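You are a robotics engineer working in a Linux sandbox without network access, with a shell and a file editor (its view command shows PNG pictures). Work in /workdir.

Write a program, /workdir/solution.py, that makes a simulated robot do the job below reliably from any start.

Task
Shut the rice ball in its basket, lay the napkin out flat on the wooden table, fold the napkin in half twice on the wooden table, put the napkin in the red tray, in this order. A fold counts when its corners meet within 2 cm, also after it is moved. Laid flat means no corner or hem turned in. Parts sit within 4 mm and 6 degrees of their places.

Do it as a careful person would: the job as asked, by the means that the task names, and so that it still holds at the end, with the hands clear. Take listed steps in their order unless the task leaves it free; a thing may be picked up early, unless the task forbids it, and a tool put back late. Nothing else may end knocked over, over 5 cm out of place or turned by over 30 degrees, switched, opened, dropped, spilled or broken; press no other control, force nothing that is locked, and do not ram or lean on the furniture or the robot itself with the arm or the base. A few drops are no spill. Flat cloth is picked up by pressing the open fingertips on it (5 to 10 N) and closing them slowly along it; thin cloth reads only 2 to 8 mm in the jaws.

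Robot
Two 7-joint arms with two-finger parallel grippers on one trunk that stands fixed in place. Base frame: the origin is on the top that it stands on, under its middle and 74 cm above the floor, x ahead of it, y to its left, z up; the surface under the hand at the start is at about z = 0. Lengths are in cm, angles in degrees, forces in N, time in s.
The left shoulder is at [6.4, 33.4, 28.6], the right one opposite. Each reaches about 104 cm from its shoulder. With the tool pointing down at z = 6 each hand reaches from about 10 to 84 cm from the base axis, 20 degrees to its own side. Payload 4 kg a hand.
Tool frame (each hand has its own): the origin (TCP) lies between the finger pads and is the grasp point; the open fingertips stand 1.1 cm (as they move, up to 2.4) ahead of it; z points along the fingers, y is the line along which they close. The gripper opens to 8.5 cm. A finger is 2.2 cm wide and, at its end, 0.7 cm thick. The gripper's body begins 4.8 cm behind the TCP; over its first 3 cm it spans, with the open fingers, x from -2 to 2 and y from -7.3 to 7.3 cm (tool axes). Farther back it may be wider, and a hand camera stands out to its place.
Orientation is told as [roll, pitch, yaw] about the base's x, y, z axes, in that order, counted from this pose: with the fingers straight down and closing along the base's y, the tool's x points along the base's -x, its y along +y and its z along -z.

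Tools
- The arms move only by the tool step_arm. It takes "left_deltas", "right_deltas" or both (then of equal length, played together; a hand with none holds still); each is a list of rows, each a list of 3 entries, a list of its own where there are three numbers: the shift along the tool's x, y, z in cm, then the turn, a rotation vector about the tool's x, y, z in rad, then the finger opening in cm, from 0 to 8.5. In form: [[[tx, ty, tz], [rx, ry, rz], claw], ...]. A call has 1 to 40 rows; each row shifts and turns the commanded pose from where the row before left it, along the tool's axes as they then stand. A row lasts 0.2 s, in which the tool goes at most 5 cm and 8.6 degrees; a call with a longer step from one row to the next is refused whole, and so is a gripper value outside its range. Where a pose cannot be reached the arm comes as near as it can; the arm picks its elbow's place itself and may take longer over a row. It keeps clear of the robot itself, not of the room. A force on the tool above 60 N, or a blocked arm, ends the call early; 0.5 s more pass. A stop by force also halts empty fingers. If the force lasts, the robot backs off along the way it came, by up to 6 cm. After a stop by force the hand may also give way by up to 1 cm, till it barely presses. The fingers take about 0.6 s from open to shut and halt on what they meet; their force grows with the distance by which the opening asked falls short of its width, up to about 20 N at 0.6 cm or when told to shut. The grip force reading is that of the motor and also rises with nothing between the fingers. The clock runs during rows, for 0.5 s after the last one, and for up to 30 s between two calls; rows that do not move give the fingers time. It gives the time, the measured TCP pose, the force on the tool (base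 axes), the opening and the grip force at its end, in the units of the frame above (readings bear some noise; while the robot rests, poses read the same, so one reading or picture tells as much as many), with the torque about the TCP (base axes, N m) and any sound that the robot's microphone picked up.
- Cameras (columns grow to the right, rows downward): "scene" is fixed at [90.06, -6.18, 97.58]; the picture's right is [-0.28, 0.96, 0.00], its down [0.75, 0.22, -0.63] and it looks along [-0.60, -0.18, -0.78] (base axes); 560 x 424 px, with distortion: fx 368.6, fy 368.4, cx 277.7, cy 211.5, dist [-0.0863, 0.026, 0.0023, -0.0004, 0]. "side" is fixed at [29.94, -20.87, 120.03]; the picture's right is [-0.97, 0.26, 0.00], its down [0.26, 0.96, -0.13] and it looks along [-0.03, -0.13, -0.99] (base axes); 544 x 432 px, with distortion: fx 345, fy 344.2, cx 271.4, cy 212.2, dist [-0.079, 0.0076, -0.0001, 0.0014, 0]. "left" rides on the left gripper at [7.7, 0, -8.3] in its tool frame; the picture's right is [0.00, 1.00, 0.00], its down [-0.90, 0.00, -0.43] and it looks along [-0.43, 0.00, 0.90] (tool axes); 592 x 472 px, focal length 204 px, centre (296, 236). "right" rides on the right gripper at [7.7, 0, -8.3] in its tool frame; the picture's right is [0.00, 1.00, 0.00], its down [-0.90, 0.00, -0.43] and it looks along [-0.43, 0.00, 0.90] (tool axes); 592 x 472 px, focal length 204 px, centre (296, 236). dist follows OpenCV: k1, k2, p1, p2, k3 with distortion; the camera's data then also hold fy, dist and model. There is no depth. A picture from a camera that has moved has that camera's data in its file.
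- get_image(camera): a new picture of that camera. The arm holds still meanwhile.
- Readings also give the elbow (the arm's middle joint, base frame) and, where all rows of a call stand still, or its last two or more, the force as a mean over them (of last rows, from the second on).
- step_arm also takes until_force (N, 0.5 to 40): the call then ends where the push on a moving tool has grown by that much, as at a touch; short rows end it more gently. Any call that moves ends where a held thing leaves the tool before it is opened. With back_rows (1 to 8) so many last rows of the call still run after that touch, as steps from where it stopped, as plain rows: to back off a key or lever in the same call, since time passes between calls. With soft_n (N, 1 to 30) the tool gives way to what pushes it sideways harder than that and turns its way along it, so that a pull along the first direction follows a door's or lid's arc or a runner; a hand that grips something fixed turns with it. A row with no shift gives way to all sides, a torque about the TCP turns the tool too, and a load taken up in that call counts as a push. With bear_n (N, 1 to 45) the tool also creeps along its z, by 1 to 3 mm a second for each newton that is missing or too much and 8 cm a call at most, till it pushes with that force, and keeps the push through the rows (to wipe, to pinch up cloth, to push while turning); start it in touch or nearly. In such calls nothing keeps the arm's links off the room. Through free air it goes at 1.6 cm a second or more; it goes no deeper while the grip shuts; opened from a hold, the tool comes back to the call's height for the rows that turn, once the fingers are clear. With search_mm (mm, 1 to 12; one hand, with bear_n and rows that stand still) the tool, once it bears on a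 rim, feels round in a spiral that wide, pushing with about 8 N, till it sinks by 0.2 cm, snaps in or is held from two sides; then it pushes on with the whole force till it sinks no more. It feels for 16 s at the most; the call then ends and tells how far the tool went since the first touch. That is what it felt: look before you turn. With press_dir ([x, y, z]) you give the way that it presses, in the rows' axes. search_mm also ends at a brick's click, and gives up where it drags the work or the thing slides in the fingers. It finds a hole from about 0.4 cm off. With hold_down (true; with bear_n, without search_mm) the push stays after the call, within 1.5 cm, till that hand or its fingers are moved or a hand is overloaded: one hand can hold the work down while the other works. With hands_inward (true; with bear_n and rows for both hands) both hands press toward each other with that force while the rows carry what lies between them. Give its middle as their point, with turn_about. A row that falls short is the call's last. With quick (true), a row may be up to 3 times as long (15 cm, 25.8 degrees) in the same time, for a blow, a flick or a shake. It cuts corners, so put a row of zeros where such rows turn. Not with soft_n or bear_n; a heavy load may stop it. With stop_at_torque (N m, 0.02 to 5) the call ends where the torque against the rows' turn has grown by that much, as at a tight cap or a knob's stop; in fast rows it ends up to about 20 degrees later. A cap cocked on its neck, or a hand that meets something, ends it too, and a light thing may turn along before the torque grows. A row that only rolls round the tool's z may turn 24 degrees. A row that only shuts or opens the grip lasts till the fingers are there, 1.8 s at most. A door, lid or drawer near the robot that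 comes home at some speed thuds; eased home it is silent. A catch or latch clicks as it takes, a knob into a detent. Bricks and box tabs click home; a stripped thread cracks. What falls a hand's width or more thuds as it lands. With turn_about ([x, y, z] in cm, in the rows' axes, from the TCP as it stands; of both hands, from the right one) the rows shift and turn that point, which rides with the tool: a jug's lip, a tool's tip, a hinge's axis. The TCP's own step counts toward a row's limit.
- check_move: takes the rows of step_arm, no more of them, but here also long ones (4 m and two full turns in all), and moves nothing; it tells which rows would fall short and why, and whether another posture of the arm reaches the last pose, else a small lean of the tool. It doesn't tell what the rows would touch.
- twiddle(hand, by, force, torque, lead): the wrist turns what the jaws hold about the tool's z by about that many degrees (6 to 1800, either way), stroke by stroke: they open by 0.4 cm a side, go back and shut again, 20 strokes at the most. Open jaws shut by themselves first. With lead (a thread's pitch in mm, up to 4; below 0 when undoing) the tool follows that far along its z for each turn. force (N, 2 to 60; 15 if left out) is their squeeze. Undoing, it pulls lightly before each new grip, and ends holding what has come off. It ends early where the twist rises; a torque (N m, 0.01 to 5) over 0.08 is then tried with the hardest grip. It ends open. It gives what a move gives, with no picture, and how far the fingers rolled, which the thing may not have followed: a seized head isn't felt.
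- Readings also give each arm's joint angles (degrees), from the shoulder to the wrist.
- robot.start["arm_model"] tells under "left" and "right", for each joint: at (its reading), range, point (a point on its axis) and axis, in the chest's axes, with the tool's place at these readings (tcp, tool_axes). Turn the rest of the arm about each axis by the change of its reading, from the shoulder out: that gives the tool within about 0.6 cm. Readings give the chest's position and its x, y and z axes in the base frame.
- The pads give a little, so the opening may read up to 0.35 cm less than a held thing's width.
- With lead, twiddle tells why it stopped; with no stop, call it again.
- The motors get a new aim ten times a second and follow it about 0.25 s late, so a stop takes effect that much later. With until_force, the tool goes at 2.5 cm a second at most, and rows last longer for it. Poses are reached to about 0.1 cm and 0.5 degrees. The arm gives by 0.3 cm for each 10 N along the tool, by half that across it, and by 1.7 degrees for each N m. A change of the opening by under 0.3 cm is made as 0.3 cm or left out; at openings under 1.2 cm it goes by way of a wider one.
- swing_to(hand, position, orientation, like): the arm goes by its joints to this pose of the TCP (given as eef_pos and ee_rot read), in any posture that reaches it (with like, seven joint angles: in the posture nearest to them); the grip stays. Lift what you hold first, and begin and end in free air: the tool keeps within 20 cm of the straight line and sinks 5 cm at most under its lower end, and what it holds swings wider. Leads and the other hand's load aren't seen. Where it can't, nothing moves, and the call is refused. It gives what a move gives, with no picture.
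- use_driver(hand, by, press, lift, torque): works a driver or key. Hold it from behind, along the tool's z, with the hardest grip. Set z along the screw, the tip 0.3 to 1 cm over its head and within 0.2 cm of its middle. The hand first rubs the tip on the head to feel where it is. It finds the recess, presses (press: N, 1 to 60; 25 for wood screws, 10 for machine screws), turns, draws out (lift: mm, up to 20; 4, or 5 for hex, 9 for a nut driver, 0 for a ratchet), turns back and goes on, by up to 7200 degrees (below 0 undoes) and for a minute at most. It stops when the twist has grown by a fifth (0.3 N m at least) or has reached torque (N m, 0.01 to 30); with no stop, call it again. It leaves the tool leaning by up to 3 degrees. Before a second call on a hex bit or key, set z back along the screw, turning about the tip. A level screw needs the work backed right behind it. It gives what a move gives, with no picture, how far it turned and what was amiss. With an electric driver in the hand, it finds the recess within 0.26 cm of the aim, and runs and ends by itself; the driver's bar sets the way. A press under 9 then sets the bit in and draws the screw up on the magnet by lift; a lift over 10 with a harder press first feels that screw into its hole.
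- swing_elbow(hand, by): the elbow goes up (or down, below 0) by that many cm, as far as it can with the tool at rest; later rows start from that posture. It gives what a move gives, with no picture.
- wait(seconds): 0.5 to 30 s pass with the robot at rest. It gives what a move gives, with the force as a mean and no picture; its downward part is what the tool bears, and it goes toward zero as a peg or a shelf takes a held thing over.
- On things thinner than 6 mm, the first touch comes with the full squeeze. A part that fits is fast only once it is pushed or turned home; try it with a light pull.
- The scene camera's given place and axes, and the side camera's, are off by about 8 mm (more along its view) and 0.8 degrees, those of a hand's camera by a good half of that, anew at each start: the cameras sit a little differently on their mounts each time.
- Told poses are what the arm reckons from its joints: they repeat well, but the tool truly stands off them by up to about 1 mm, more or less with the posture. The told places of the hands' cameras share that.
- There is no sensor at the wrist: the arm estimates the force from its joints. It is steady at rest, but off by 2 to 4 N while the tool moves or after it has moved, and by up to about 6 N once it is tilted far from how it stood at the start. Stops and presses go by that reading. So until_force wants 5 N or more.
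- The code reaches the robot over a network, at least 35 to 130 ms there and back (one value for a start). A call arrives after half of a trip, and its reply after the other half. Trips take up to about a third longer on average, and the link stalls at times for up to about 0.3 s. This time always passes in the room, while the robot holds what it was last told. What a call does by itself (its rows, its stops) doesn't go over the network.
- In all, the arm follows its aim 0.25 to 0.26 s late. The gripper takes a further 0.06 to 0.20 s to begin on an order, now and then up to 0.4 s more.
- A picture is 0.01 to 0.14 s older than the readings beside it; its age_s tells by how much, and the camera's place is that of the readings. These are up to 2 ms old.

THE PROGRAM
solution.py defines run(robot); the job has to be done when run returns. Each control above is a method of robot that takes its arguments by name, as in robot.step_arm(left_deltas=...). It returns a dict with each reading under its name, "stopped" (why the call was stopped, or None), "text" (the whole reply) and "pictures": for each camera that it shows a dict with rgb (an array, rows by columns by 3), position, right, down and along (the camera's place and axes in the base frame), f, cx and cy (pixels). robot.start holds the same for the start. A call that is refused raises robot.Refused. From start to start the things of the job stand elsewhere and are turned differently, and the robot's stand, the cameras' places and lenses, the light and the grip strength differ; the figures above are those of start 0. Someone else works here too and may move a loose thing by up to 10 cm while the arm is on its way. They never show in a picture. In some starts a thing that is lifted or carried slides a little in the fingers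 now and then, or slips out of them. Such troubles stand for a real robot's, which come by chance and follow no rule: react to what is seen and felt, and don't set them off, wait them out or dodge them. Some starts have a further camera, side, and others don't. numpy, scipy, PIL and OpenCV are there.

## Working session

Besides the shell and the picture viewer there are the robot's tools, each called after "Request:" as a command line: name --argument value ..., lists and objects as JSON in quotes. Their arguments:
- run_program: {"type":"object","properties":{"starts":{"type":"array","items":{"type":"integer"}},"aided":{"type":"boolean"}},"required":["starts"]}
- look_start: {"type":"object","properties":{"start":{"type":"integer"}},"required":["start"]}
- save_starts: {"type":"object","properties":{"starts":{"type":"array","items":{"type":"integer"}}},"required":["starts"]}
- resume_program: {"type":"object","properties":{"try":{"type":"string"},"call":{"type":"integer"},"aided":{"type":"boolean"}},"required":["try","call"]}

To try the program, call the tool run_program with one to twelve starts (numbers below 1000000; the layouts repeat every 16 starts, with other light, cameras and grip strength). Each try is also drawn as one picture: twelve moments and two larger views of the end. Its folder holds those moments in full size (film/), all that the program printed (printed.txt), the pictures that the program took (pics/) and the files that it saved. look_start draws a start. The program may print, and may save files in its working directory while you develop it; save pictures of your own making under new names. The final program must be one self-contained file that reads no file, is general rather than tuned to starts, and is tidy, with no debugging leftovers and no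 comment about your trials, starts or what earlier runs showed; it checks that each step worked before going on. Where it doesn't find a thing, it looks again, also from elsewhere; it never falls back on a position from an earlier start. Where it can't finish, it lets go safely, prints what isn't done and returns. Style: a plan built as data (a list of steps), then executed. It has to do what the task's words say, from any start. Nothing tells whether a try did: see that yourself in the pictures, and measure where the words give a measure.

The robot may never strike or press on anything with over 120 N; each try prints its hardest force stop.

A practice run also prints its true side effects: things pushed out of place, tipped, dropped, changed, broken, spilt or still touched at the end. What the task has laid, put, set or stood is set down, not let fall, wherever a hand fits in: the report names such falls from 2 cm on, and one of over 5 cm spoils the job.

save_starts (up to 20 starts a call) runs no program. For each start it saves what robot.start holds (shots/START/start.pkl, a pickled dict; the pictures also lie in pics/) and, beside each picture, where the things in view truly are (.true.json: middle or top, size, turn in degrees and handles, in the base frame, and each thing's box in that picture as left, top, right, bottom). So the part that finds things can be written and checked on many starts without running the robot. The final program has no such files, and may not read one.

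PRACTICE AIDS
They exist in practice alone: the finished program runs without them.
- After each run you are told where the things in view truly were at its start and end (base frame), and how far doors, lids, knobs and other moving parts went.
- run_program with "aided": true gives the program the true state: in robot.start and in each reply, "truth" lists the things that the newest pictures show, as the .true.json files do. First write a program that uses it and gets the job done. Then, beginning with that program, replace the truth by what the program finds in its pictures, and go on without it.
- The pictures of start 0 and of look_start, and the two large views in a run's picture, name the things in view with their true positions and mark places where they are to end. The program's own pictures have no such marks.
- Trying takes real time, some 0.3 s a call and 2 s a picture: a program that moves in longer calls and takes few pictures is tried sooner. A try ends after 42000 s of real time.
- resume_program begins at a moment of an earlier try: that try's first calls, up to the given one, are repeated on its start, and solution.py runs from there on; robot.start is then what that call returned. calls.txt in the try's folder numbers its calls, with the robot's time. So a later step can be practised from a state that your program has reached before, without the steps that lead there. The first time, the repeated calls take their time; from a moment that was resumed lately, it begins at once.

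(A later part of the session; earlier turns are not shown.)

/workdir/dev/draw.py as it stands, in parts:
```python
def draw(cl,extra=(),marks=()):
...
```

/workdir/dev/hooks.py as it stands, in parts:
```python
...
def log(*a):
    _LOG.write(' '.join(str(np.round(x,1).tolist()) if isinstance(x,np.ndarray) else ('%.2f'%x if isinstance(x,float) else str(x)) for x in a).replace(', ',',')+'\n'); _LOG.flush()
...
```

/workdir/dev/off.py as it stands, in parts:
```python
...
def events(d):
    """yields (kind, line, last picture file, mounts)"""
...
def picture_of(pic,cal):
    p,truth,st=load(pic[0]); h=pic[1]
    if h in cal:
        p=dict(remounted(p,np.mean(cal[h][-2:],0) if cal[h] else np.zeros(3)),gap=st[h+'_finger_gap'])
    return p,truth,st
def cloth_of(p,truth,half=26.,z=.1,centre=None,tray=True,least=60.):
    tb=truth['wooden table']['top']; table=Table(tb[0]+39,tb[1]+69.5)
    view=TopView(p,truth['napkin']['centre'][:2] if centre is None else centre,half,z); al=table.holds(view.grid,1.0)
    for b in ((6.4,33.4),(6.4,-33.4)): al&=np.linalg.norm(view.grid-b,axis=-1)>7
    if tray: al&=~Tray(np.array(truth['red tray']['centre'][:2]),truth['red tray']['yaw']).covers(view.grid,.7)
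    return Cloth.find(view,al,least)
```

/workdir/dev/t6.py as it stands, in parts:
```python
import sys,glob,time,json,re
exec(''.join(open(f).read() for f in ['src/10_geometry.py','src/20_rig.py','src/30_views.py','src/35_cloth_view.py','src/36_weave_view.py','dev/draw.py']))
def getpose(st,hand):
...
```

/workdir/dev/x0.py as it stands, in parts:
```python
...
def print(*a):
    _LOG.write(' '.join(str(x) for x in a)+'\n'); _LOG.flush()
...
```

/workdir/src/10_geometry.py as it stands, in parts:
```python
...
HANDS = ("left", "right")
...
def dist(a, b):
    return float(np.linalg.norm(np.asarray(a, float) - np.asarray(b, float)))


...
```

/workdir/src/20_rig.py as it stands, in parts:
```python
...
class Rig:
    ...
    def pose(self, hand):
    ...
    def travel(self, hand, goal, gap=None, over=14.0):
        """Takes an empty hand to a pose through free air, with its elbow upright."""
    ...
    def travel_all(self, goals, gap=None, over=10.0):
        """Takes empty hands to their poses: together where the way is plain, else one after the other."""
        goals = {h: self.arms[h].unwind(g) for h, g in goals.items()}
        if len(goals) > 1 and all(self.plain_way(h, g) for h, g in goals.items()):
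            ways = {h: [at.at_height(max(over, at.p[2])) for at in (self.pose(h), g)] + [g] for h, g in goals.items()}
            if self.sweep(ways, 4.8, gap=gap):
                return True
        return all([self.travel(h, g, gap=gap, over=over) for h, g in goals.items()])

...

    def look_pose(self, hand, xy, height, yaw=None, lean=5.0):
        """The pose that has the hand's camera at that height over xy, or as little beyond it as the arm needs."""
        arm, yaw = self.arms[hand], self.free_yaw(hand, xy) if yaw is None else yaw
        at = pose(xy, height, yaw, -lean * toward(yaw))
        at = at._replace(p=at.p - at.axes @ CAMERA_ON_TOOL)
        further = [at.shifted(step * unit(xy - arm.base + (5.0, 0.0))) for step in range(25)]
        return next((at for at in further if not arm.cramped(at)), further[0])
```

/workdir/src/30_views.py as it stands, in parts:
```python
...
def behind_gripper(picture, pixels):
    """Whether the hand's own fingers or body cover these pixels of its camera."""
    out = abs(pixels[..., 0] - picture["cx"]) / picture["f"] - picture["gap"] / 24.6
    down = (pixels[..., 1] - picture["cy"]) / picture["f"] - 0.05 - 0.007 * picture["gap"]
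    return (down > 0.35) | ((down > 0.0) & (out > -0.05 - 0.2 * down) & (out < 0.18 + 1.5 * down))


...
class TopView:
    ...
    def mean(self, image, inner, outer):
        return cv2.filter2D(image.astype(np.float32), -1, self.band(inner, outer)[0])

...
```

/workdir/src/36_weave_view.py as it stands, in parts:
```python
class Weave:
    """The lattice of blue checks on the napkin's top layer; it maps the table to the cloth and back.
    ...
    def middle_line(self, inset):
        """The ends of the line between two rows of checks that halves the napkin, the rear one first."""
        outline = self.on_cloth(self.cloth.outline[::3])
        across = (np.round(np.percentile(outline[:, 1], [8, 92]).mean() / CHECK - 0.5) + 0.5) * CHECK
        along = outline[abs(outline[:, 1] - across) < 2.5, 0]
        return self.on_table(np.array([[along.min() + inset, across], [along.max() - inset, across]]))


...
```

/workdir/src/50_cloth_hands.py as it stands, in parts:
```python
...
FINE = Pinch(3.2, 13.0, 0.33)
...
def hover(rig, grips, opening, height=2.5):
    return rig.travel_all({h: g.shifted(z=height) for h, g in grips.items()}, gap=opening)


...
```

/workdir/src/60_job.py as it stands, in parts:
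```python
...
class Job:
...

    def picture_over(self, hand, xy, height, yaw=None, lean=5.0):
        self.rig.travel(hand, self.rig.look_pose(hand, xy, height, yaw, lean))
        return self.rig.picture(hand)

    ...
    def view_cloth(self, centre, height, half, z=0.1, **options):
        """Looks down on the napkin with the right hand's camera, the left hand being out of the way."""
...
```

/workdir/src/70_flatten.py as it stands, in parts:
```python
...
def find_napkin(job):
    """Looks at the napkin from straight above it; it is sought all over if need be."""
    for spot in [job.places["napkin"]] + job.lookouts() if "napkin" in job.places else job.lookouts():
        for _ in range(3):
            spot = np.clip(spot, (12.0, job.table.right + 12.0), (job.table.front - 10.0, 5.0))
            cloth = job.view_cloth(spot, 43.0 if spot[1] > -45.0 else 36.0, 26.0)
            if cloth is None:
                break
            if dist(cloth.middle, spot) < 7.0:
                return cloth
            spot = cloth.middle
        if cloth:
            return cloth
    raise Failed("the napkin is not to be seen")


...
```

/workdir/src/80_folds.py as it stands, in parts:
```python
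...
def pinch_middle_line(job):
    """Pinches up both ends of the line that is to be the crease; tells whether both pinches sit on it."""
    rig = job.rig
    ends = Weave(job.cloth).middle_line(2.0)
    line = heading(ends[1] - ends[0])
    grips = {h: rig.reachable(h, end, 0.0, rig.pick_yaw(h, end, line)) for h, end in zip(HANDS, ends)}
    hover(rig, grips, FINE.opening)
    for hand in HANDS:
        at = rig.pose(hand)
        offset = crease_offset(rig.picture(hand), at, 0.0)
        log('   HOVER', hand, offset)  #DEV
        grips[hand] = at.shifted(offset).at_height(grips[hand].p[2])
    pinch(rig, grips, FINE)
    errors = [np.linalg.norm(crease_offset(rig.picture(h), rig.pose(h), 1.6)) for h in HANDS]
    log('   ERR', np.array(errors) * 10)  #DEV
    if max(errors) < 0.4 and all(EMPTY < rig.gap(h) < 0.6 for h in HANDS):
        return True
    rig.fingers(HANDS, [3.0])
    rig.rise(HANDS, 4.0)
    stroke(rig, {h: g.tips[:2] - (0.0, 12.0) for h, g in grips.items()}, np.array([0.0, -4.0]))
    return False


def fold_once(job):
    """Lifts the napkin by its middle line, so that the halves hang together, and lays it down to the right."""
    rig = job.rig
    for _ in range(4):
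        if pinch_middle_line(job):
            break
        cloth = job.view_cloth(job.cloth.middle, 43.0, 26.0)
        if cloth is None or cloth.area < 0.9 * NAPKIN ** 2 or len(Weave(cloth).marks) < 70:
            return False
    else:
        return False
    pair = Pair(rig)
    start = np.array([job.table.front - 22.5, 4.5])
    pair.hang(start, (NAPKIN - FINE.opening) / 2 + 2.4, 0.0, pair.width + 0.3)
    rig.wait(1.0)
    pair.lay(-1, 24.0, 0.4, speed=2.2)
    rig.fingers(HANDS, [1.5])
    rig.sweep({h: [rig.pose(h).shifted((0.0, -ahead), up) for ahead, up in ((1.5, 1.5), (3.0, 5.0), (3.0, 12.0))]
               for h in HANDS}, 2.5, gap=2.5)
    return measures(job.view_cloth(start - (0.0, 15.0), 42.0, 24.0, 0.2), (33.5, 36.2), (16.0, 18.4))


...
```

```bash
cd /workdir; cat dev/t13.py; cat dev/draw.py; cat dev/crop.py; cat dev/fl.sh; ls runs/044_start114 | head -80
```

```text
exec(open('/workdir/dev/off.py').read())
rows=[]
for d in sorted(glob.glob('runs/044_start*')):
    for l,pic,cal in events(d):
        if 'FLAT?' in l and float(l.split()[2])>0.95:
            p,T,st=picture_of(pic,cal); cl=cloth_of(p,T); w=Weave(cl); s=w
            low = s.marks.min(0) - CHECK / 2
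            seen = np.percentile(s.on_cloth(cl.outline[::3]), [10, 90], axis=0).mean(0)
            middle = low + NAPKIN / 2 - CHECK * (seen < low + (NAPKIN - CHECK) / 2)
            oc=s.on_cloth(cl.outline[::2])-middle
            # per corner: how far short of the tip along the diagonal; per hem: worst inset
            short=[(35-(oc@k).max())/2**.5 for k in ((1,1),(1,-1),(-1,1),(-1,-1))]
            inset=17.5-abs(oc).max(1); mid=abs(oc).min(1)<14.5
            o=np.array(T['napkin']['own_corners'])
            print(d[-3:],pic[0][-14:-10],T['napkin']['lies_open'],'A%.3f'%(cl.area/35**2),len(w.marks),np.ptp(w.marks,axis=0),'T' if w.spread_out() else 'F','short',np.round(short,1),'inset %.1f'%inset[mid].max(),'out %.1f'%inset.min(),'z',o[:,2],'sides',np.round(np.linalg.norm(o[:,:2]-np.roll(o[:,:2],1,0),axis=1),1))
def draw(cl,extra=(),marks=()):
    t=cl.view; im=t.rgb[...,::-1].copy()
    cv2.drawContours(im,cv2.findContours(cl.mask.astype(np.uint8),cv2.RETR_EXTERNAL,cv2.CHAIN_APPROX_NONE)[0],-1,(0,255,0),1)
    I=lambda p:tuple(int(x) for x in t.pixels(p).round())
    for c in cl.corners:
        col=(255,0,255) if c.match>0.7 else (0,200,255)
        for d in (c.u,c.v): cv2.line(im,I(c.tip),I(c.tip+d*5),col,1)
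        if c.match>0.45: cv2.putText(im,'%.2f'%c.match,I(c.tip+[-.5,0]),0,.55,(0,0,0),1)
    for i,c in enumerate(extra): cv2.circle(im,I(c),3,(0,0,255),-1); cv2.putText(im,str(i),I(np.array(c[:2])+[1.8,.3]),0,.6,(0,0,255),2)
    for c in marks: cv2.drawMarker(im,I(c),(0,160,0),0,12,2)
    return im
def load(f):
    import json
    d=json.load(open(f[:-4]+'.json')); p=d.get('cam',d); p['rgb']=cv2.imread(f)[...,::-1].copy(); p['position']=np.array(p['position'])
    return p,d.get('truth'),d.get('state')
"""crop.py out cols tile  run:start:pic[:half[:dx:dy | cN]] ... : top views with the outline"""
exec(open('/workdir/dev/off.py').read())
out,cols,w=sys.argv[1],int(sys.argv[2]),int(sys.argv[3]); tiles=[]
for a in sys.argv[4:]:
    a=a.split(':'); d='runs/%s_start%s'%(a[0],a[1])
    for l,pic,cal in events(d):
        if pic and int(pic[0].split('/p')[-1][:3])==int(a[2]): break
    p,T,st=picture_of(pic,cal); half=float(a[3]) if len(a)>3 else 22.; oc=np.array(T['napkin']['own_corners'])
    c=oc[int(a[4][1:])][:2] if len(a)>4 else np.array(T['napkin']['centre'][:2])
    if half<12: im=TopView(p,c,half,.2,half*2/w).rgb[...,::-1].copy(); [cv2.circle(im,tuple(int(x) for x in ((o[:2]-c+half)/half/2*w)[::-1]),3,(0,0,255),-1) for o in oc]
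    else: im=draw(cloth_of(p,T,half,centre=c,tray=False,least=12.),oc)
    im=cv2.resize(im,(w,w),interpolation=cv2.INTER_AREA); cv2.putText(im,':'.join(a[1:3]),(3,14),0,.5,(0,0,0),3); cv2.putText(im,':'.join(a[1:3]),(3,14),0,.5,(0,255,0),1); tiles.append(im)
while len(tiles)%cols: tiles.append(0*tiles[0])
cv2.imwrite(out,np.vstack([np.hstack(tiles[i:i+cols]) for i in range(0,len(tiles),cols)]))
#!/bin/bash
# fl.sh run starts... : condensed flatten log
cd /workdir; r=$1; shift
for s in "$@"; do echo "== $s"; awk '/STEP make_room/{f=1} f' runs/${r}_start$s/log.txt | grep -E "^   (Q|A|D|PINCH|CORNER|TIGHT|FLAT|NAP v|HEMS)|^STEP" | sed -E 's/^ +//; s/NAP (v[0-9]+) .*\]\] ([0-9.]+) top.*/\1:\2/; s/stopped in row.*\[/stop [/; s/ bias.*//; s/ off.*//; s/HEMS (\[[^]]*\]).*/HEMS \1/; s/CORNER (.)[a-z]* \[[^]]*\]/C\1/; s/ most [0-9.]*//; s/np.float64//g; s/^(STEP.*)/\1@/' | tr '\n' '|' | tr '@' '\n'; done
calls.txt
film
film.png
log.txt
p002_left.json
p002_left.png
p004_left.json
p004_left.png
p007_right.json
p007_right.png
p009_right.json
p009_right.png
p012_left.json
p012_left.png
p014_right.json
p014_right.png
p016_right.json
p016_right.png
p018_right.json
p018_right.png
p020_right.json
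p020_right.png
p022_right.json
p022_right.png
p024_right.json
p024_right.png
p032_right.json
p032_right.png
p039_right.json
p039_right.png
p041_right.json
p041_right.png
p043_right.json
p043_right.png
p048_right.json
p048_right.png
p054_right.json
p054_right.png
p056_left.json
p056_left.png
p064_left.json
p064_left.png
p066_right.json
p066_right.png
p068_right.json
p068_right.png
p070_right.json
p070_right.png
p072_right.json
p072_right.png
p083_left.json
p083_left.png
p086_left.json
p086_left.png
p098_right.json
p098_right.png
p100_right.json
p100_right.png
p112_right.json
p112_right.png
p119_right.json
p119_right.png
p123_left.json
p123_left.png
p124_right.json
p124_right.png
p130_left.json
p130_left.png
p131_right.json
p131_right.png
p140_right.json
p140_right.png
p150_left.json
p150_left.png
p152_left.json
p152_left.png
p164_right.json
p164_right.png
p166_right.json
p166_right.png
```

```bash
cd /workdir; grep -n "FLAT?\|STEP\|pic right" runs/044_start114/log.txt | tail -40; cat runs/044_start114/p119_right.json | head -c 2500
```

```text
96:#70 pic right
99:#72 pic right
139:#98 pic right
143:#100 pic right
162:#112 pic right
164:   FLAT? area 0.976 marks 99 spread True 0.94 off [-0.0,0.0]
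172:#119 pic right
174:   FLAT? area 0.978 marks 100 spread True 0.95 off [-2.0,0.4]
175:STEP lay_out True t=206 call 119
181:#124 pic right
191:#131 pic right
203:#140 pic right
207:STEP fold_once False t=243 call 140
244:#164 pic right
248:#166 pic right
268:#179 pic right
270:   FLAT? area 0.985 marks 98 spread False 0.95 off [0.4,-0.7]
278:#186 pic right
280:   FLAT? area 0.981 marks 96 spread False 0.97 off [-1.2,-0.0]
288:#193 pic right
290:   FLAT? area 0.967 marks 95 spread False 0.97 off [-3.3,0.3]
291:STEP lay_out False t=347 call 193
329:#217 pic right
333:#219 pic right
352:#231 pic right
354:   FLAT? area 0.766 marks 65 spread False 0.75 off [-2.6,1.8]
355:STEP lay_out False t=426 call 231
364:#237 pic right
386:#253 pic right
388:   FLAT? area 0.733 marks 63 spread False 0.71 off [-3.0,2.1]
389:STEP lay_out False t=468 call 253
397:#258 pic right
416:#270 pic right
418:   FLAT? area 0.710 marks 69 spread False 0.68 off [-3.5,0.9]
419:STEP lay_out False t=504 call 270
456:#294 pic right
460:#296 pic right
479:#308 pic right
481:   FLAT? area 0.853 marks 83 spread False 0.83 off [-0.9,1.1]
482:STEP lay_out False t=582 call 308
{"cam": {"position": [36.15, -6.95, 43.08], "right": [0.0013, -1.0, 0.0028], "down": [-0.9371, -0.0003, 0.3491], "along": [-0.3492, -0.0031, -0.9371], "f": 204.5, "cx": 296.0, "cy": 236.0, "age_s": 0.028}, "truth": {"rice basket": {"name": "rice basket", "centre": [43.7, -55.7, 4.0], "size": [9.0, 9.0, 8.0], "yaw": 107.0, "tilt": 0, "foot_top_z": [0.0, 8.0]}, "sticky rice ball": {"name": "sticky rice ball", "centre": [43.7, -55.7, 5.6], "size": [5.4, 5.4, 4.4], "yaw": 1.0, "tilt": 0, "foot_top_z": [3.4, 7.8]}, "woven lid": {"name": "woven lid", "centre": [43.7, -55.8, 7.6], "size": [9.4, 9.4, 6.0], "yaw": 147.0, "tilt": 0, "foot_top_z":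 [4.6, 10.6]}, "napkin": {"name": "napkin", "centre": [33.9, -6.7, 0.1], "corners": [[51.3, -23.9, 0.1], [50.9, 10.4, 0.1], [15.9, 11.0, 0.1], [16.2, -24.2, 0.7]], "top_z": 0.8, "own_corners": [[16.2, -24.2, 0.7], [15.9, 11.0, 0.1], [50.9, 10.4, 0.1], [51.3, -23.9, 0.1]], "lies_open": 0.95}, "wooden table": {"name": "wooden table", "top": [16.5, -27.5, 0.0], "size": [139.0, 78.0], "yaw": -90.0}, "rice tray": {"name": "rice tray", "top": [38.1, 27.4, 0.4], "size": [24.2, 24.2], "yaw": 90.0}, "red tray": {"name": "red tray", "centre": [38.1, 27.4, 1.0], "size": [25.0, 25.0, 2.0], "yaw": 90.0, "tilt": 0, "foot_top_z": [0.0, 2.0]}, "rice board": {"name": "rice board", "centre": [45.8, -77.3, 0.5], "size": [21.0, 11.0, 1.0], "yaw": 90.0, "tilt": 0, "foot_top_z": [0.0, 1.0]}, "salad leaflet": {"name": "salad leaflet", "centre": [11.1, -124.0, 13.3], "size": [42.0, 19.3, 26.5], "yaw": 90.0, "tilt": 0, "foot_top_z": [0.0, 26.5]}}, "state": {"left_eef_pos": [36.95, 27.01, 23.98], "left_ee_rot": [0.2, 0.1, -179.8], "left_force": [-0.1, -0.7, -0.5], "left_moment": [-0.08, -0.03, -0.06], "left_finger_gap": 2.01, "left_grasp_force": 0.0, "left_joint angles": [49.1, 5.9, 42.7, 115.1, -4.8, 60.5, -4.4], "left_elbow": [9.58, 29.91, 70.41], "right_eef_pos": [29.22, -7.0, 34.12], "right_ee_rot": [0.1, 4.9, -179.9], "right_force": [-0.5, 0.1, 1.2], "right_moment": [-0.08, -0.16, -0.06], "right_finger_gap": 2.04, "right_grasp_force": 0.0, "right_joint angles": [22.3, 4.6, -31.6, 96.4, 6.6, 77.0, -55.0], "right_elbow": [9.01, -32.39, 70.6]}}
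```

```bash
cd /workdir; sed -n 172,208p runs/044_start114/log.txt | cut -c1-330; python3 - <<'E'
exec(open('/workdir/dev/off.py').read())
for s,n in ((114,119),(123,150)):
    d='runs/044_start%d'%s
    for l,pic,cal in events(d):
        if pic and int(pic[0].split('/p')[-1][:3])==n: break
    p,T,st=picture_of(pic,cal); cl=cloth_of(p,T); w=Weave(cl)
    print(s,w.middle_line(2.0),T['napkin']['own_corners'])
    raw=p['rgb'][...,::-1].copy(); yy,xx=np.mgrid[0:472,0:592]
    m=behind_gripper(p,np.dstack([xx,yy])); cv2.drawContours(raw,cv2.findContours(m.astype(np.uint8),cv2.RETR_EXTERNAL,cv2.CHAIN_APPROX_NONE)[0],-1,(0,0,255),1)
    im=cv2.resize(draw(cl,np.array(T['napkin']['own_corners']),w.middle_line(2.0)),(472,472))
    cv2.imwrite('v/a%d.png'%s,np.hstack([raw,im]))
cv2.imwrite('v/a.png',np.vstack([cv2.imread('v/a%d.png'%s) for s in (114,123)]))
E
```

```text
#119 pic right
   NAP v10 [[16.2,-24.2,0.7],[15.9,11.0,0.1],[50.9,10.4,0.1],[51.3,-23.9,0.1]] 0.95 top 0.80
   FLAT? area 0.978 marks 100 spread True 0.95 off [-2.0,0.4]
STEP lay_out True t=206 call 119
#120 swing_to REFUSED it found no way there; nothing moved
#121 t=208.9 step_ L [21.2,-2.0,11.6] [0,0,179] g3.21/0 F[0,0,0] el[8,14,66] j7=-48 !! left hand out of reach,approached as far as the arm can: row 9 (row 9: the arm would meet the other arm; short by 1.1 cm and 0.0 degrees)
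#122 t=211.5 step_ R [50.2,-6.8,4.9] [0,0,179] g3.24/0 F[1,0,2] el[35,-24,57] j7=-48 
#123 pic left
   HOVER left [0.0,0.8]
#124 pic right
   HOVER right [-0.0,-0.3]
#125 t=213.4 step_ L [21.2,-1.0,2.8] [0,0,179] g3.21/0 F[1,-1,-1] el[11,8,62] j7=-41 R [50.2,-7.0,2.9] [0,0,179] g3.24/0 F[0,0,1] el[36,-24,57] j7=-48 
#126 t=215.0 step_ L [21.2,-1.1,2.4] [0,0,179] g3.24/1 F[1,0,12] el[12,8,62] j7=-41 R [50.3,-6.9,2.4] [0,0,179] g3.27/1 F[-3,-2,13] el[36,-23,56] j7=-49 
#127 t=222.0 step_ L [21.3,-1.2,2.5] [0,0,179] g0.39/6 F[1,-1,12] el[12,8,62] j7=-41 R [50.4,-6.9,2.5] [0,0,179] g0.21/41 F[-1,-1,13] el[36,-23,56] j7=-49 
#128 t=222.9 step_ L [21.3,-1.2,2.5] [0,0,179] g0.39/6 F[1,-1,12] el[12,8,62] j7=-41 R [50.4,-6.9,2.5] [0,0,179] g0.21/41 F[0,-1,13] el[36,-23,56] j7=-49 
#129 t=224.0 step_ L [21.2,-1.2,2.6] [0,0,179] g0.36/5 F[1,-1,3] el[12,8,62] j7=-41 R [50.4,-6.9,2.5] [0,0,179] g0.21/41 F[1,0,6] el[36,-23,56] j7=-49 
   PINCH [0.36,0.21] bias [-0.7,0.9]
   NAP pinched [[16.0,-22.6,0.7],[16.0,9.3,0.1],[51.5,9.0,0.1],[51.3,-22.8,0.1]] 0.89 top 1.80
#130 pic left
#131 pic right
   ERR [0.3,0.3]
#132 t=226.7 step_ L [18.7,4.6,20.7] [0,0,-170] g0.15/41 F[1,-1,0] el[6,27,70] j7=-69 R [48.6,4.4,20.5] [0,0,-170] g0.21/41 F[-1,-1,0] el[31,-20,60] j7=-43 
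   NAP hung [[17.5,-2.9,0.1],[13.3,7.0,8.2],[47.3,3.6,2.2],[51.3,2.4,2.5]] 0.15 top 19.40
#133 t=228.3 wait 
#134 t=232.1 step_ L [18.6,-19.4,2.8] [0,0,-170] g0.15/40 F[0,1,2] el[7,0,55] j7=-68 R [48.5,-19.6,2.8] [0,0,-171] g0.21/41 F[-1,0,3] el[35,-32,59] j7=-32 
   NAP laid [[17.5,-3.0,0.1],[12.6,-8.9,0.1],[47.5,-4.6,0.1],[52.5,-6.9,0.1]] 0.52 top 1.80
#135 t=233.0 step_ L [18.6,-19.4,2.7] [0,0,-170] g1.44/0 F[0,0,0] el[7,0,55] j7=-68 R [48.5,-19.6,2.8] [0,0,-171] g1.47/0 F[0,1,1] el[35,-32,59] j7=-32 
#136 t=235.2 step_ L [18.6,-22.4,14.8] [0,0,-170] g2.55/0 F[0,0,-1] el[6,3,58] j7=-73 R [48.6,-22.6,14.9] [0,0,-171] g2.49/0 F[1,0,0] el[27,-36,65] j7=-21 
#137 t=239.5 swing L [37.0,27.0,24.0] [0,0,-170] g2.55/0 F[0,-1,0] el[10,33,70] j7=-20 
#138 t=240.3 step_ L [37.0,27.0,24.0] [0,0,-170] g2.55/0 F[0,-1,0] el[10,33,70] j7=-20 
#139 t=242.8 step_ R [26.7,-10.6,33.1] [0,5,-180] g2.49/0 F[2,0,2] el[4,-34,71] j7=-48 
#140 pic right
   NAP v11 [[17.5,-2.9,0.1],[12.6,-8.4,0.1],[47.4,-4.5,0.1],[52.5,-6.9,0.1]] 0.53 top 3.10
   SIDES [34.9,34.9] [19.2,14.8] fill 1.114
   MISS  [5.6,7.4,29.9,35.0,35.2,39.9] top 3.10 open 0.53
STEP fold_once False t=243 call 140
   Q [49.1,-15.2] blue 0
114 [[18.92382081 -6.26009463]
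 [50.15039604 -6.90884431]] [[16.2, -24.2, 0.7], [15.9, 11.0, 0.1], [50.9, 10.4, 0.1], [51.3, -23.9, 0.1]]
123 [[13.1797758  -7.10033291]
 [44.3350462  -5.1684349 ]] [[10.1, 10.1, 1.1], [45.2, 12.7, 0.1], [47.5, -22.4, 0.1], [12.3, -24.8, 0.1]]
```

View /workdir/v/a.png

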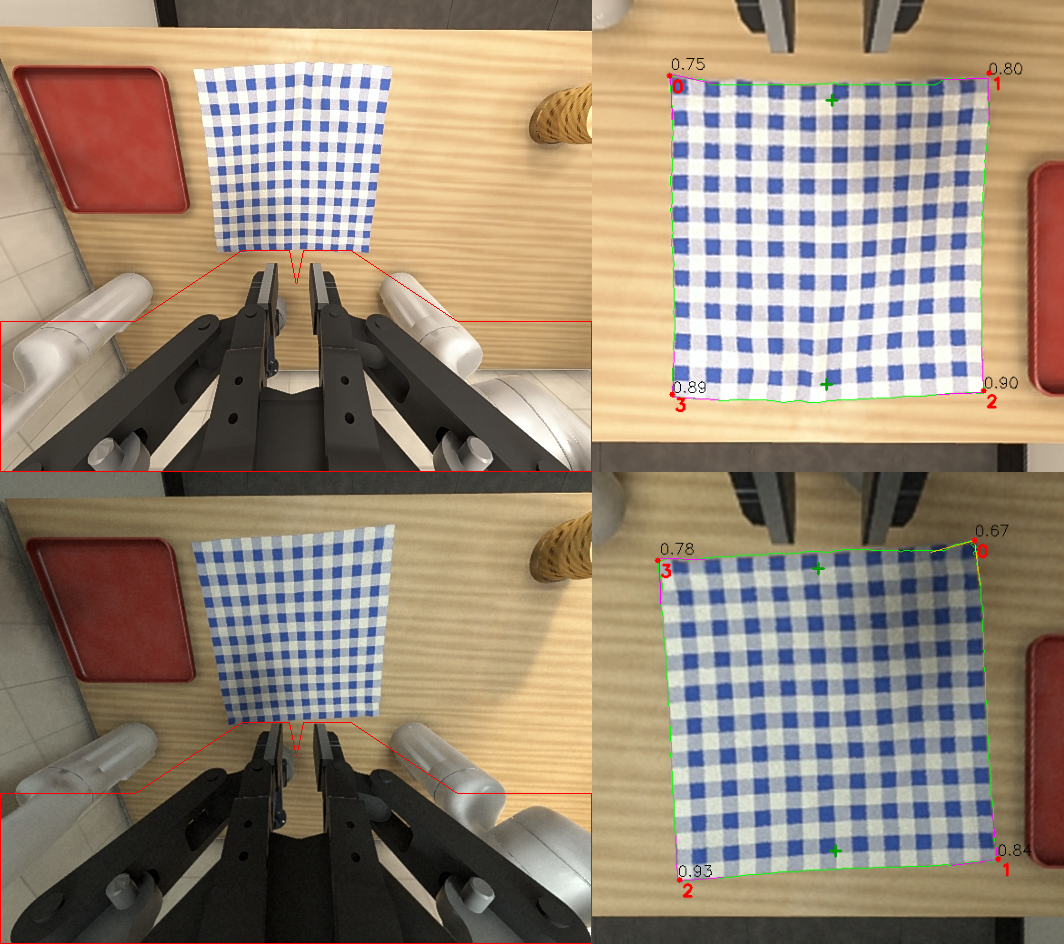

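```bash
cd /workdir
python3 - <<'E'
import re,numpy as np
for s in (115,117,118,120,122):
    L=open('/workdir/runs/044_start%d/log.txt'%s).read().split('\n')
    i=[k for k,l in enumerate(L) if 'STEP lay_out True' in l][-1]
    print('==',s)
    for l in L[i-2:]:
        m=re.match(r'   NAP (.*?) (\[\[.*\]\]) ([\d.]+) top ([\d.]+)',l)
        if m:
            c=np.array(eval(m[2]))
            if float(m[3])<.4 and np.ptp(c[:,:2],axis=0).max()<12:
                print('  ',m[1],c[:,:2].mean(0).round(1).tolist(),' '.join('(%.1f %.1f|%.1f)'%(*(p[:2]-np.median(c[:,:2],0)),p[2]) for p in c),m[3],m[4])
            elif m[1][0]=='v': print('  ',m[1],m[2],m[3],m[4])
        elif l.startswith('STEP') or 'PINCH' in l or 'HELD' in l: print(l[:70])
E
```

```text
== 115
   v14 [[18.1,14.5,0.1],[53.4,15.3,0.1],[53.3,-20.3,0.1],[18.1,-20.6,0.1]] 0.97 0.80
STEP lay_out True t=289 call 154
   PINCH [0.19,0.26] bias [-0.8,-0.2]
   v15 [[16.0,-3.1,0.6],[51.4,-3.1,0.9],[51.0,-3.4,0.6],[15.5,-3.5,0.6]] 0.51 1.20
STEP fold_once True t=322 call 173
   v16 [[16.0,-3.1,0.6],[51.4,-3.1,0.9],[51.0,-3.4,0.6],[15.5,-3.5,0.6]] 0.51 1.20
   PINCH [0.35] bias [-0.4]
   down [47.3, -4.8] (-2.8 -0.5|4.7) (3.2 0.8|0.9) (2.8 0.6|0.6) (-5.6 -3.1|0.9) 0.26 4.70
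   opened [48.9, -4.8] (-0.1 0.0|2.3) (0.6 0.2|0.9) (0.2 -0.1|0.6) (-6.9 -5.1|0.6) 0.26 2.40
   swept [49.3, -4.8] (0.0 0.1|1.6) (0.4 0.2|0.9) (-0.0 -0.0|0.6) (-6.0 -5.6|1.2) 0.26 2.30
   v17 [49.8, -5.1] (0.0 0.0|1.4) (0.4 0.3|0.9) (-0.0 0.0|0.6) (-6.4 -5.0|0.9) 0.25 2.40
STEP fold_again True t=357 call 190
   v18 [49.8, -5.1] (0.0 0.0|1.4) (0.4 0.3|0.9) (-0.0 0.0|0.6) (-6.4 -5.0|0.9) 0.25 2.40
   v19 [49.8, -5.1] (0.0 0.0|1.4) (0.4 0.3|0.9) (-0.0 0.0|0.6) (-6.4 -5.0|0.9) 0.25 2.40
   PINCH [0.19,0.29] bias [0.6,0.9]
   pinched [48.9, -7.4] (-0.1 -0.1|3.4) (0.1 0.1|1.8) (0.3 0.2|1.6) (-5.1 -2.9|2.2) 0.21 3.60
   hung [23.4, 18.8] (-0.1 -0.1|22.5) (0.1 0.1|20.9) (0.2 0.2|20.7) (-3.4 -5.6|10.7) 0.09 22.50
   HELD [0.19,0.29]
   laid [44.7, 19.2] (-0.1 -0.1|4.1) (0.1 0.1|2.5) (0.3 0.3|2.3) (-10.4 -4.4|0.9) 0.21 4.10
   v20 [[49.0,21.2,2.9],[47.8,21.6,1.6],[47.8,21.7,1.6],[36.7,15.9,0.7]] 0.24 2.90
STEP put_in_tray True t=406 call 224
STEP return_tray True t=425 call 236
== 117
   v12 [[18.9,-19.5,1.3],[18.2,15.0,0.1],[53.0,15.3,1.1],[53.9,-19.7,0.1]] 0.98 1.30
STEP lay_out True t=223 call 134
   PINCH [0.23,0.21] bias [-1.0,0.1]
   v13 [[15.6,-3.6,0.1],[15.7,-3.3,0.3],[50.7,-3.9,1.2],[50.8,-3.5,0.1]] 0.51 1.30
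STEP fold_once True t=256 call 153
   v14 [[15.6,-3.6,0.1],[15.7,-3.3,0.3],[50.7,-3.9,1.2],[50.8,-3.5,0.1]] 0.51 1.30
   PINCH [0.39] bias [0.9]
   down [47.0, -4.4] (-3.2 -0.9|0.5) (-3.9 -0.6|1.5) (3.2 0.6|1.1) (3.5 0.8|0.1) 0.26 2.70
   opened [49.6, -3.8] (-2.7 -0.5|1.7) (-0.4 -0.1|2.9) (0.4 0.1|0.8) (0.5 0.1|0.1) 0.26 2.90
   swept [50.4, -3.8] (-1.3 -0.8|2.5) (0.7 -0.1|1.2) (-0.0 0.2|0.7) (0.1 0.1|0.1) 0.26 2.50
   v15 [50.9, -3.7] (0.1 -0.4|2.3) (0.6 -0.1|1.0) (-0.2 0.1|0.6) (-0.1 0.1|0.1) 0.25 2.30
STEP fold_again True t=289 call 170
   v16 [50.9, -3.7] (0.1 -0.4|2.3) (0.6 -0.1|1.0) (-0.2 0.1|0.6) (-0.1 0.1|0.1) 0.25 2.30
   v17 [50.9, -3.7] (0.1 -0.4|2.3) (0.6 -0.1|1.0) (-0.2 0.1|0.6) (-0.1 0.1|0.1) 0.25 2.30
   PINCH [0.31,0.81] bias [0.5,0.9]
   pinched [50.7, -5.7] (0.2 0.3|2.6) (0.0 0.0|1.8) (-0.5 -0.3|0.3) (0.0 0.0|0.1) 0.20 3.50
   hung [25.5, 21.4] (0.4 0.2|21.5) (0.2 0.1|20.7) (-0.4 -0.3|19.2) (-0.2 -0.1|18.6) 0.11 21.90
   HELD [0.31,0.81]
   laid [48.5, 21.0] (0.4 0.2|3.4) (0.2 0.1|2.6) (-0.3 -0.4|1.0) (-0.2 -0.1|0.5) 0.21 4.30
   v18 [48.4, 22.2] (0.2 0.1|3.1) (-0.0 0.0|2.5) (-0.9 0.0|1.3) (0.1 -0.3|0.5) 0.24 3.30
STEP put_in_tray True t=339 call 204
STEP return_tray True t=359 call 216
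== 118
   v11 [[19.5,10.4,0.1],[54.6,10.0,0.1],[53.3,-25.3,0.1],[18.1,-24.4,0.4]] 0.98 0.70
STEP lay_out True t=230 call 130
   PINCH [0.2,0.23] bias [1.2,-0.1]
   v12 [[16.2,-3.1,0.1],[51.5,-3.1,0.4],[51.1,-3.2,0.3],[15.8,-3.4,0.1]] 0.51 0.90
STEP fold_once True t=264 call 149
   v13 [[16.2,-3.1,0.1],[51.5,-3.1,0.4],[51.1,-3.2,0.3],[15.8,-3.4,0.1]] 0.51 0.90
   PINCH [0.43] bias [2.6]
   down [48.0, -3.6] (-2.9 -0.2|1.1) (3.2 0.3|0.4) (2.9 0.2|0.2) (-4.1 -0.9|0.5) 0.26 2.40
   opened [50.2, -3.4] (-0.8 -0.0|1.7) (1.0 0.1|0.4) (0.8 0.0|0.2) (-1.6 -0.5|2.5) 0.26 2.50
   swept [50.4, -3.3] (-0.5 -0.1|1.5) (0.9 0.2|0.3) (0.6 0.1|0.1) (-1.2 -0.3|2.0) 0.26 2.00
   v14 [51.6, -3.1] (-0.2 0.4|0.4) (0.1 0.1|0.2) (-0.2 -0.1|0.1) (0.6 -0.1|1.6) 0.26 2.20
STEP fold_again True t=298 call 166
   v15 [51.6, -3.1] (-0.2 0.4|0.4) (0.1 0.1|0.2) (-0.2 -0.1|0.1) (0.6 -0.1|1.6) 0.26 2.20
   v16 [51.6, -3.1] (-0.2 0.4|0.4) (0.1 0.1|0.2) (-0.2 -0.1|0.1) (0.6 -0.1|1.6) 0.26 2.20
   PINCH [0.49,0.4] bias [0.7,-0.4]
   pinched [51.2, -5.4] (-0.3 -0.3|0.8) (-0.1 -0.2|0.7) (0.2 0.2|0.7) (0.1 0.1|1.0) 0.21 2.70
   HELD [0.49,0.4]
   v17 [[46.6,22.6,0.5],[47.2,22.0,0.5],[32.7,9.2,0.5],[46.9,23.1,0.9]] 0.23 2.90
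STEP put_in_tray True t=350 call 201
STEP return_tray True t=370 call 213
== 120
   v10 [[17.3,-20.1,0.2],[17.4,14.5,1.3],[52.7,14.6,0.1],[52.6,-20.7,0.1]] 0.99 1.30
STEP lay_out True t=232 call 128
   PINCH [0.2,0.29] bias [1.0,0.4]
   v11 [[15.4,-3.5,0.1],[15.6,-3.8,2.0],[50.8,-3.2,0.1],[50.8,-3.6,0.1]] 0.50 2.00
STEP fold_once True t=270 call 148
   v12 [[15.4,-3.5,0.1],[15.6,-3.8,2.0],[50.8,-3.2,0.1],[50.8,-3.6,0.1]] 0.50 2.00
   PINCH [0.4] bias [2.7]
   down [47.4, -3.8] (-3.4 -0.2|0.7) (-3.0 -0.2|3.1) (3.1 0.7|0.1) (3.1 0.2|0.1) 0.26 4.60
   opened [47.6, -3.7] (-3.7 -0.4|0.7) (-2.6 -0.1|2.6) (2.6 0.5|0.1) (2.7 0.1|0.1) 0.26 3.20
   swept [50.4, -3.3] (-0.8 0.0|1.3) (0.4 0.0|0.1) (-0.0 0.0|0.1) (0.1 -0.4|0.1) 0.26 1.60
   v13 [50.4, -3.3] (-0.8 0.0|1.2) (0.4 0.0|0.1) (-0.0 0.0|0.1) (0.1 -0.4|0.1) 0.26 1.60
STEP fold_again True t=305 call 165
   v14 [50.4, -3.3] (-0.8 0.0|1.2) (0.4 0.0|0.1) (-0.0 0.0|0.1) (0.1 -0.4|0.1) 0.26 1.60
   v15 [50.4, -3.3] (-0.8 0.0|1.2) (0.4 0.0|0.1) (-0.0 0.0|0.1) (0.1 -0.4|0.1) 0.26 1.60
   PINCH [0.29,0.29] bias [0.7,0.7]
   pinched [50.2, -5.6] (-0.1 -0.0|1.7) (0.3 0.2|0.9) (0.0 0.1|0.3) (0.0 -0.1|0.1) 0.21 3.40
   hung [24.8, 21.4] (0.0 -0.1|20.7) (0.3 0.2|19.9) (0.0 0.0|19.3) (0.0 -0.1|19.1) 0.09 22.20
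   HELD [0.29,0.29]
   laid [47.9, 21.5] (-0.1 -0.1|2.5) (0.3 0.4|1.7) (0.0 0.1|1.1) (0.0 -0.1|0.9) 0.20 4.20
   v16 [47.4, 23.5] (-0.6 -0.1|1.0) (0.2 0.1|0.6) (0.1 0.1|0.5) (-0.0 -0.2|0.5) 0.25 2.50
STEP put_in_tray True t=357 call 199
STEP return_tray True t=377 call 211
== 122
   v13 [[52.8,11.6,0.1],[18.0,10.6,0.1],[17.9,-24.8,0.2],[53.1,-23.8,0.1]] 0.97 0.90
STEP lay_out True t=266 call 144
   PINCH [0.24,0.24] bias [-1.7,0.7]
   v14 [[50.3,-3.3,0.1],[15.3,-3.0,0.4],[14.5,-3.3,0.1],[49.9,-3.9,0.1]] 0.51 1.10
STEP fold_once True t=300 call 163
   v15 [[50.3,-3.3,0.1],[15.3,-3.0,0.4],[14.5,-3.3,0.1],[49.9,-3.9,0.1]] 0.51 1.10
   PINCH [0.39] bias [-1.2]
   down [45.8, -4.7] (3.9 1.1|0.1) (-3.7 -0.7|1.8) (-4.5 -1.4|0.9) (3.6 0.7|0.1) 0.25 2.60
   opened [48.2, -4.0] (1.6 0.4|0.1) (-1.2 0.0|3.0) (-1.8 -0.9|4.3) (1.2 -0.1|0.1) 0.25 4.30
   swept [49.6, -3.8] (0.5 0.4|0.1) (-0.2 0.0|2.2) (-0.0 -0.2|2.3) (0.1 -0.1|0.1) 0.25 2.30
   v16 [49.8, -3.7] (0.2 0.3|0.2) (0.0 0.1|1.4) (0.0 -0.1|1.5) (-0.2 -0.2|0.1) 0.25 1.50
STEP fold_again True t=333 call 180
   v17 [49.8, -3.7] (0.2 0.3|0.2) (0.0 0.1|1.4) (0.0 -0.1|1.5) (-0.2 -0.2|0.1) 0.25 1.50
   v18 [49.8, -3.7] (0.2 0.3|0.2) (0.0 0.1|1.4) (0.0 -0.1|1.5) (-0.2 -0.2|0.1) 0.25 1.50
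   PINCH [0.24,0.39] bias [1.0,0.5]
   pinched [49.0, -5.8] (0.4 0.4|0.2) (-1.5 -1.5|2.1) (-0.4 -0.4|2.9) (0.5 0.4|0.1) 0.21 3.60
   HELD [0.24,0.27]
   v19 [[47.8,23.1,0.5],[47.6,21.5,1.8],[48.5,22.6,1.9],[34.3,7.7,0.5]] 0.23 3.20
STEP put_in_tray True t=387 call 215
STEP return_tray True t=406 call 227
```

```bash
cd /workdir; python3 - <<'E'
import re
p='src/20_rig.py'; s=open(p).read()
old=s[s.index("        return all([self.travel(h, g, gap=gap, over=over) for h, g in goals.items()])"):]
old=old[:old.index("\n")]
new='''        order = sorted(goals, key=lambda h: -min(dist(self.pose(other).p[:2], goals[h].p[:2]) for other in HANDS if other != h))
        late = [h for h in order if not self.travel(h, goals[h], gap=gap, over=over)]
        return all([self.travel(h, goals[h], gap=gap, over=over) for h in late])'''
s=s.replace(old,new)
s=s.replace("def look_pose(self, hand, xy, height, yaw=None, lean=5.0):","def look_pose(self, hand, xy, height, yaw=None, lean=3.0):")
open(p,'w').write(s)
p='src/60_job.py'; s=open(p).read()
s=s.replace("def picture_over(self, hand, xy, height, yaw=None, lean=5.0):","def picture_over(self, hand, xy, height, yaw=None, lean=5.0):")
open(p,'w').write(s)
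p='src/70_flatten.py'; s=open(p).read()
s=s.replace("43.0 if spot[1] > -45.0 else 36.0","46.0 if spot[1] > -45.0 else 38.0")
open(p,'w').write(s)
p='src/80_folds.py'; s=open(p).read()
s=s.replace("    hover(rig, grips, FINE.opening)\n","    if not hover(rig, grips, FINE.opening):\n        return False\n")
s=s.replace("job.view_cloth(job.cloth.middle, 43.0, 26.0)","job.view_cloth(job.cloth.middle, 46.0, 26.0)").replace("(0.0, 15.0), 42.0, 24.0","(0.0, 15.0), 46.0, 24.0")
open(p,'w').write(s)
E
grep -n "picture_over\|look_pose" src/*.py
cat > dev/mounts.py <<'E'
"""mounts.py RUN -> dev/mnt.py : MOUNTS by layout"""
import sys,glob,re,numpy as np,os
out={}
for run in sys.argv[1:]:
  for d in sorted(glob.glob('/workdir/runs/%s_start*'%run)):
    cal={'left':[],'right':[]}
    for l in open(d+'/log.txt'):
        m=re.match(r'   CAL (\w+) (\[.*\])',l)
        if m: cal[m[1]].append(np.array(eval(m[2]))/10)
    out[int(d.split('start')[1])%16]={h:np.mean(v[-2:],0).round(2).tolist() for h,v in cal.items()}
open('/workdir/dev/mnt.py','w').write('MOUNTS=%r\n'%out)
E
python3 dev/mounts.py 044; cat dev/mnt.py; grep -h LAYOUT runs/044_start11[2-5]/log.txt; cat dev/last.sh; cat dev/arm.py
```

```text
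src/20_rig.py:238:    def look_pose(self, hand, xy, height, yaw=None, lean=3.0):
src/60_job.py:14:    def picture_over(self, hand, xy, height, yaw=None, lean=5.0):
src/60_job.py:15:        self.rig.travel(hand, self.rig.look_pose(hand, xy, height, yaw, lean))
src/60_job.py:48:        above = rig.look_pose("right", centre, height, rig.free_yaw("right", centre, 90))
src/60_job.py:93:        picture = job.picture_over("left", spot, height, 180.0)
src/60_job.py:108:        tray = find_tray(job.picture_over("left", spot, height, 180.0), job.table, last, 32.0)
src/65_basket.py:26:            picture = job.picture_over("right", lookout, 44.0)
src/65_basket.py:33:            picture = job.picture_over("right", place, SEEN_FROM[name], lean=0.0)
src/65_basket.py:135:    picture = job.picture_over("right", basket, 29.0, lean=0.0)
src/70_flatten.py:132:    cloth = job.cloth_in(job.picture_over("left", trail, 30.0, 90.0), trail, 22.0)
src/70_flatten.py:151:    cloth = job.cloth_in(job.picture_over("right", job.work_place - (0.0, 7.0), 38.0), job.work_place, 26.0)
MOUNTS={0: {'left': [0.2, 0.15, -0.1], 'right': [0.0, -0.1, 0.95]}, 1: {'left': [0.3, 0.0, 0.2], 'right': [0.0, -0.2, 1.1]}, 2: {'left': [-0.65, -0.2, 0.0], 'right': [0.2, -0.25, -0.2]}, 3: {'left': [0.0, -0.1, 0.9], 'right': [0.0, -0.1, 1.2]}, 4: {'left': [-0.2, -0.45, -0.1], 'right': [-0.1, 0.2, -0.4]}, 5: {'left': [0.4, 0.15, 0.2], 'right': [0.25, 0.1, -0.6]}, 6: {'left': [-0.4, 0.1, 0.2], 'right': [0.2, -0.2, 0.4]}, 7: {'left': [-0.1, 0.05, 0.2], 'right': [0.2, 0.1, 0.8]}, 8: {'left': [0.5, 0.1, -0.2], 'right': [0.2, -0.05, -0.5]}, 9: {'left': [0.1, 0.3, -0.6], 'right': [0.0, 0.15, 0.7]}, 10: {'left': [-0.3, -0.1, -0.3], 'right': [-0.2, -0.5, -0.8]}, 11: {'left': [-0.2, -0.2, -0.5], 'right': [-0.1, 0.5, -0.4]}}
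LAYOUT 0
LAYOUT 1
LAYOUT 2
LAYOUT 3
#!/bin/bash
# last.sh n regex : matching lines of the last n tries
cd /workdir; for d in $(ls -d runs/* | tail -$1); do echo -n "${d#runs/}: "; grep -E "$2" $d/log.txt | sed -E 's/^ +//; s/array//g' | cut -c1-${3:-110} | tr '\n' '|'; echo; done

ARM_MODEL={'left': {'at': [46.03, 32.69, 8.29, 50.55, -4.48, 96.97, 140.41], 'range': [[-175.0, 175.0], [-126.0, 126.0], [-175.0, 175.0], [2.0, 145.0], [-175.0, 175.0], [-117.0, 117.0], [-175.0, 175.0]], 'point': [[6.0, 33.0, -12.83], [6.39, 33.37, 0.0], [14.73, 25.64, 17.71], [22.22, 16.97, 35.37], [37.76, 3.29, 37.86], [45.86, -3.42, 39.15], [45.86, -3.44, 22.41]], 'axis': [[0.0, 0.0, -1.0], [0.7197, 0.6943, 0.0], [0.375, -0.3887, 0.8416], [0.6279, 0.7744, 0.0779], [0.7649, -0.6325, 0.1221], [0.6372, 0.7707, 0.0004], [0.0009, -0.0002, -1.0]], 'slides': [False, False, False, False, False, False, False], 'tcp': [45.87, -3.44, 8.2], 'tool_axes': [[-1.0, -0.0002, -0.0009], [-0.0002, 1.0, -0.0002], [0.0009, -0.0002, -1.0]]}, 'right': {'at': [-57.12, 24.66, 23.11, 82.12, -9.76, 75.15, -99.17], 'range': [[-175.0, 175.0], [-126.0, 126.0], [-175.0, 175.0], [2.0, 145.0], [-175.0, 175.0], [-117.0, 117.0], [-175.0, 175.0]], 'point': [[6.0, -33.0, -12.83], [5.55, -33.29, 0.0], [9.78, -41.01, 19.12], [15.16, -48.25, 38.14], [18.99, -68.02, 32.71], [20.64, -78.13, 30.0], [20.66, -78.14, 13.25]], 'axis': [[0.0, 0.0, 1.0], [0.8398, 0.5429, 0.0], [-0.2265, 0.3504, -0.9088], [0.9661, 0.1998, -0.1637], [-0.1541, 0.9544, 0.2556], [0.9872, 0.1594, 0.0001], [-0.0002, 0.0007, 1.0]], 'slides': [False, False, False, False, False, False, False], 'tcp': [20.66, -78.15, -0.95], 'tool_axes': [[-1.0, 0.0, -0.0002], [0.0, 1.0, -0.0007], [0.0002, -0.0007, -1.0]]}}
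```

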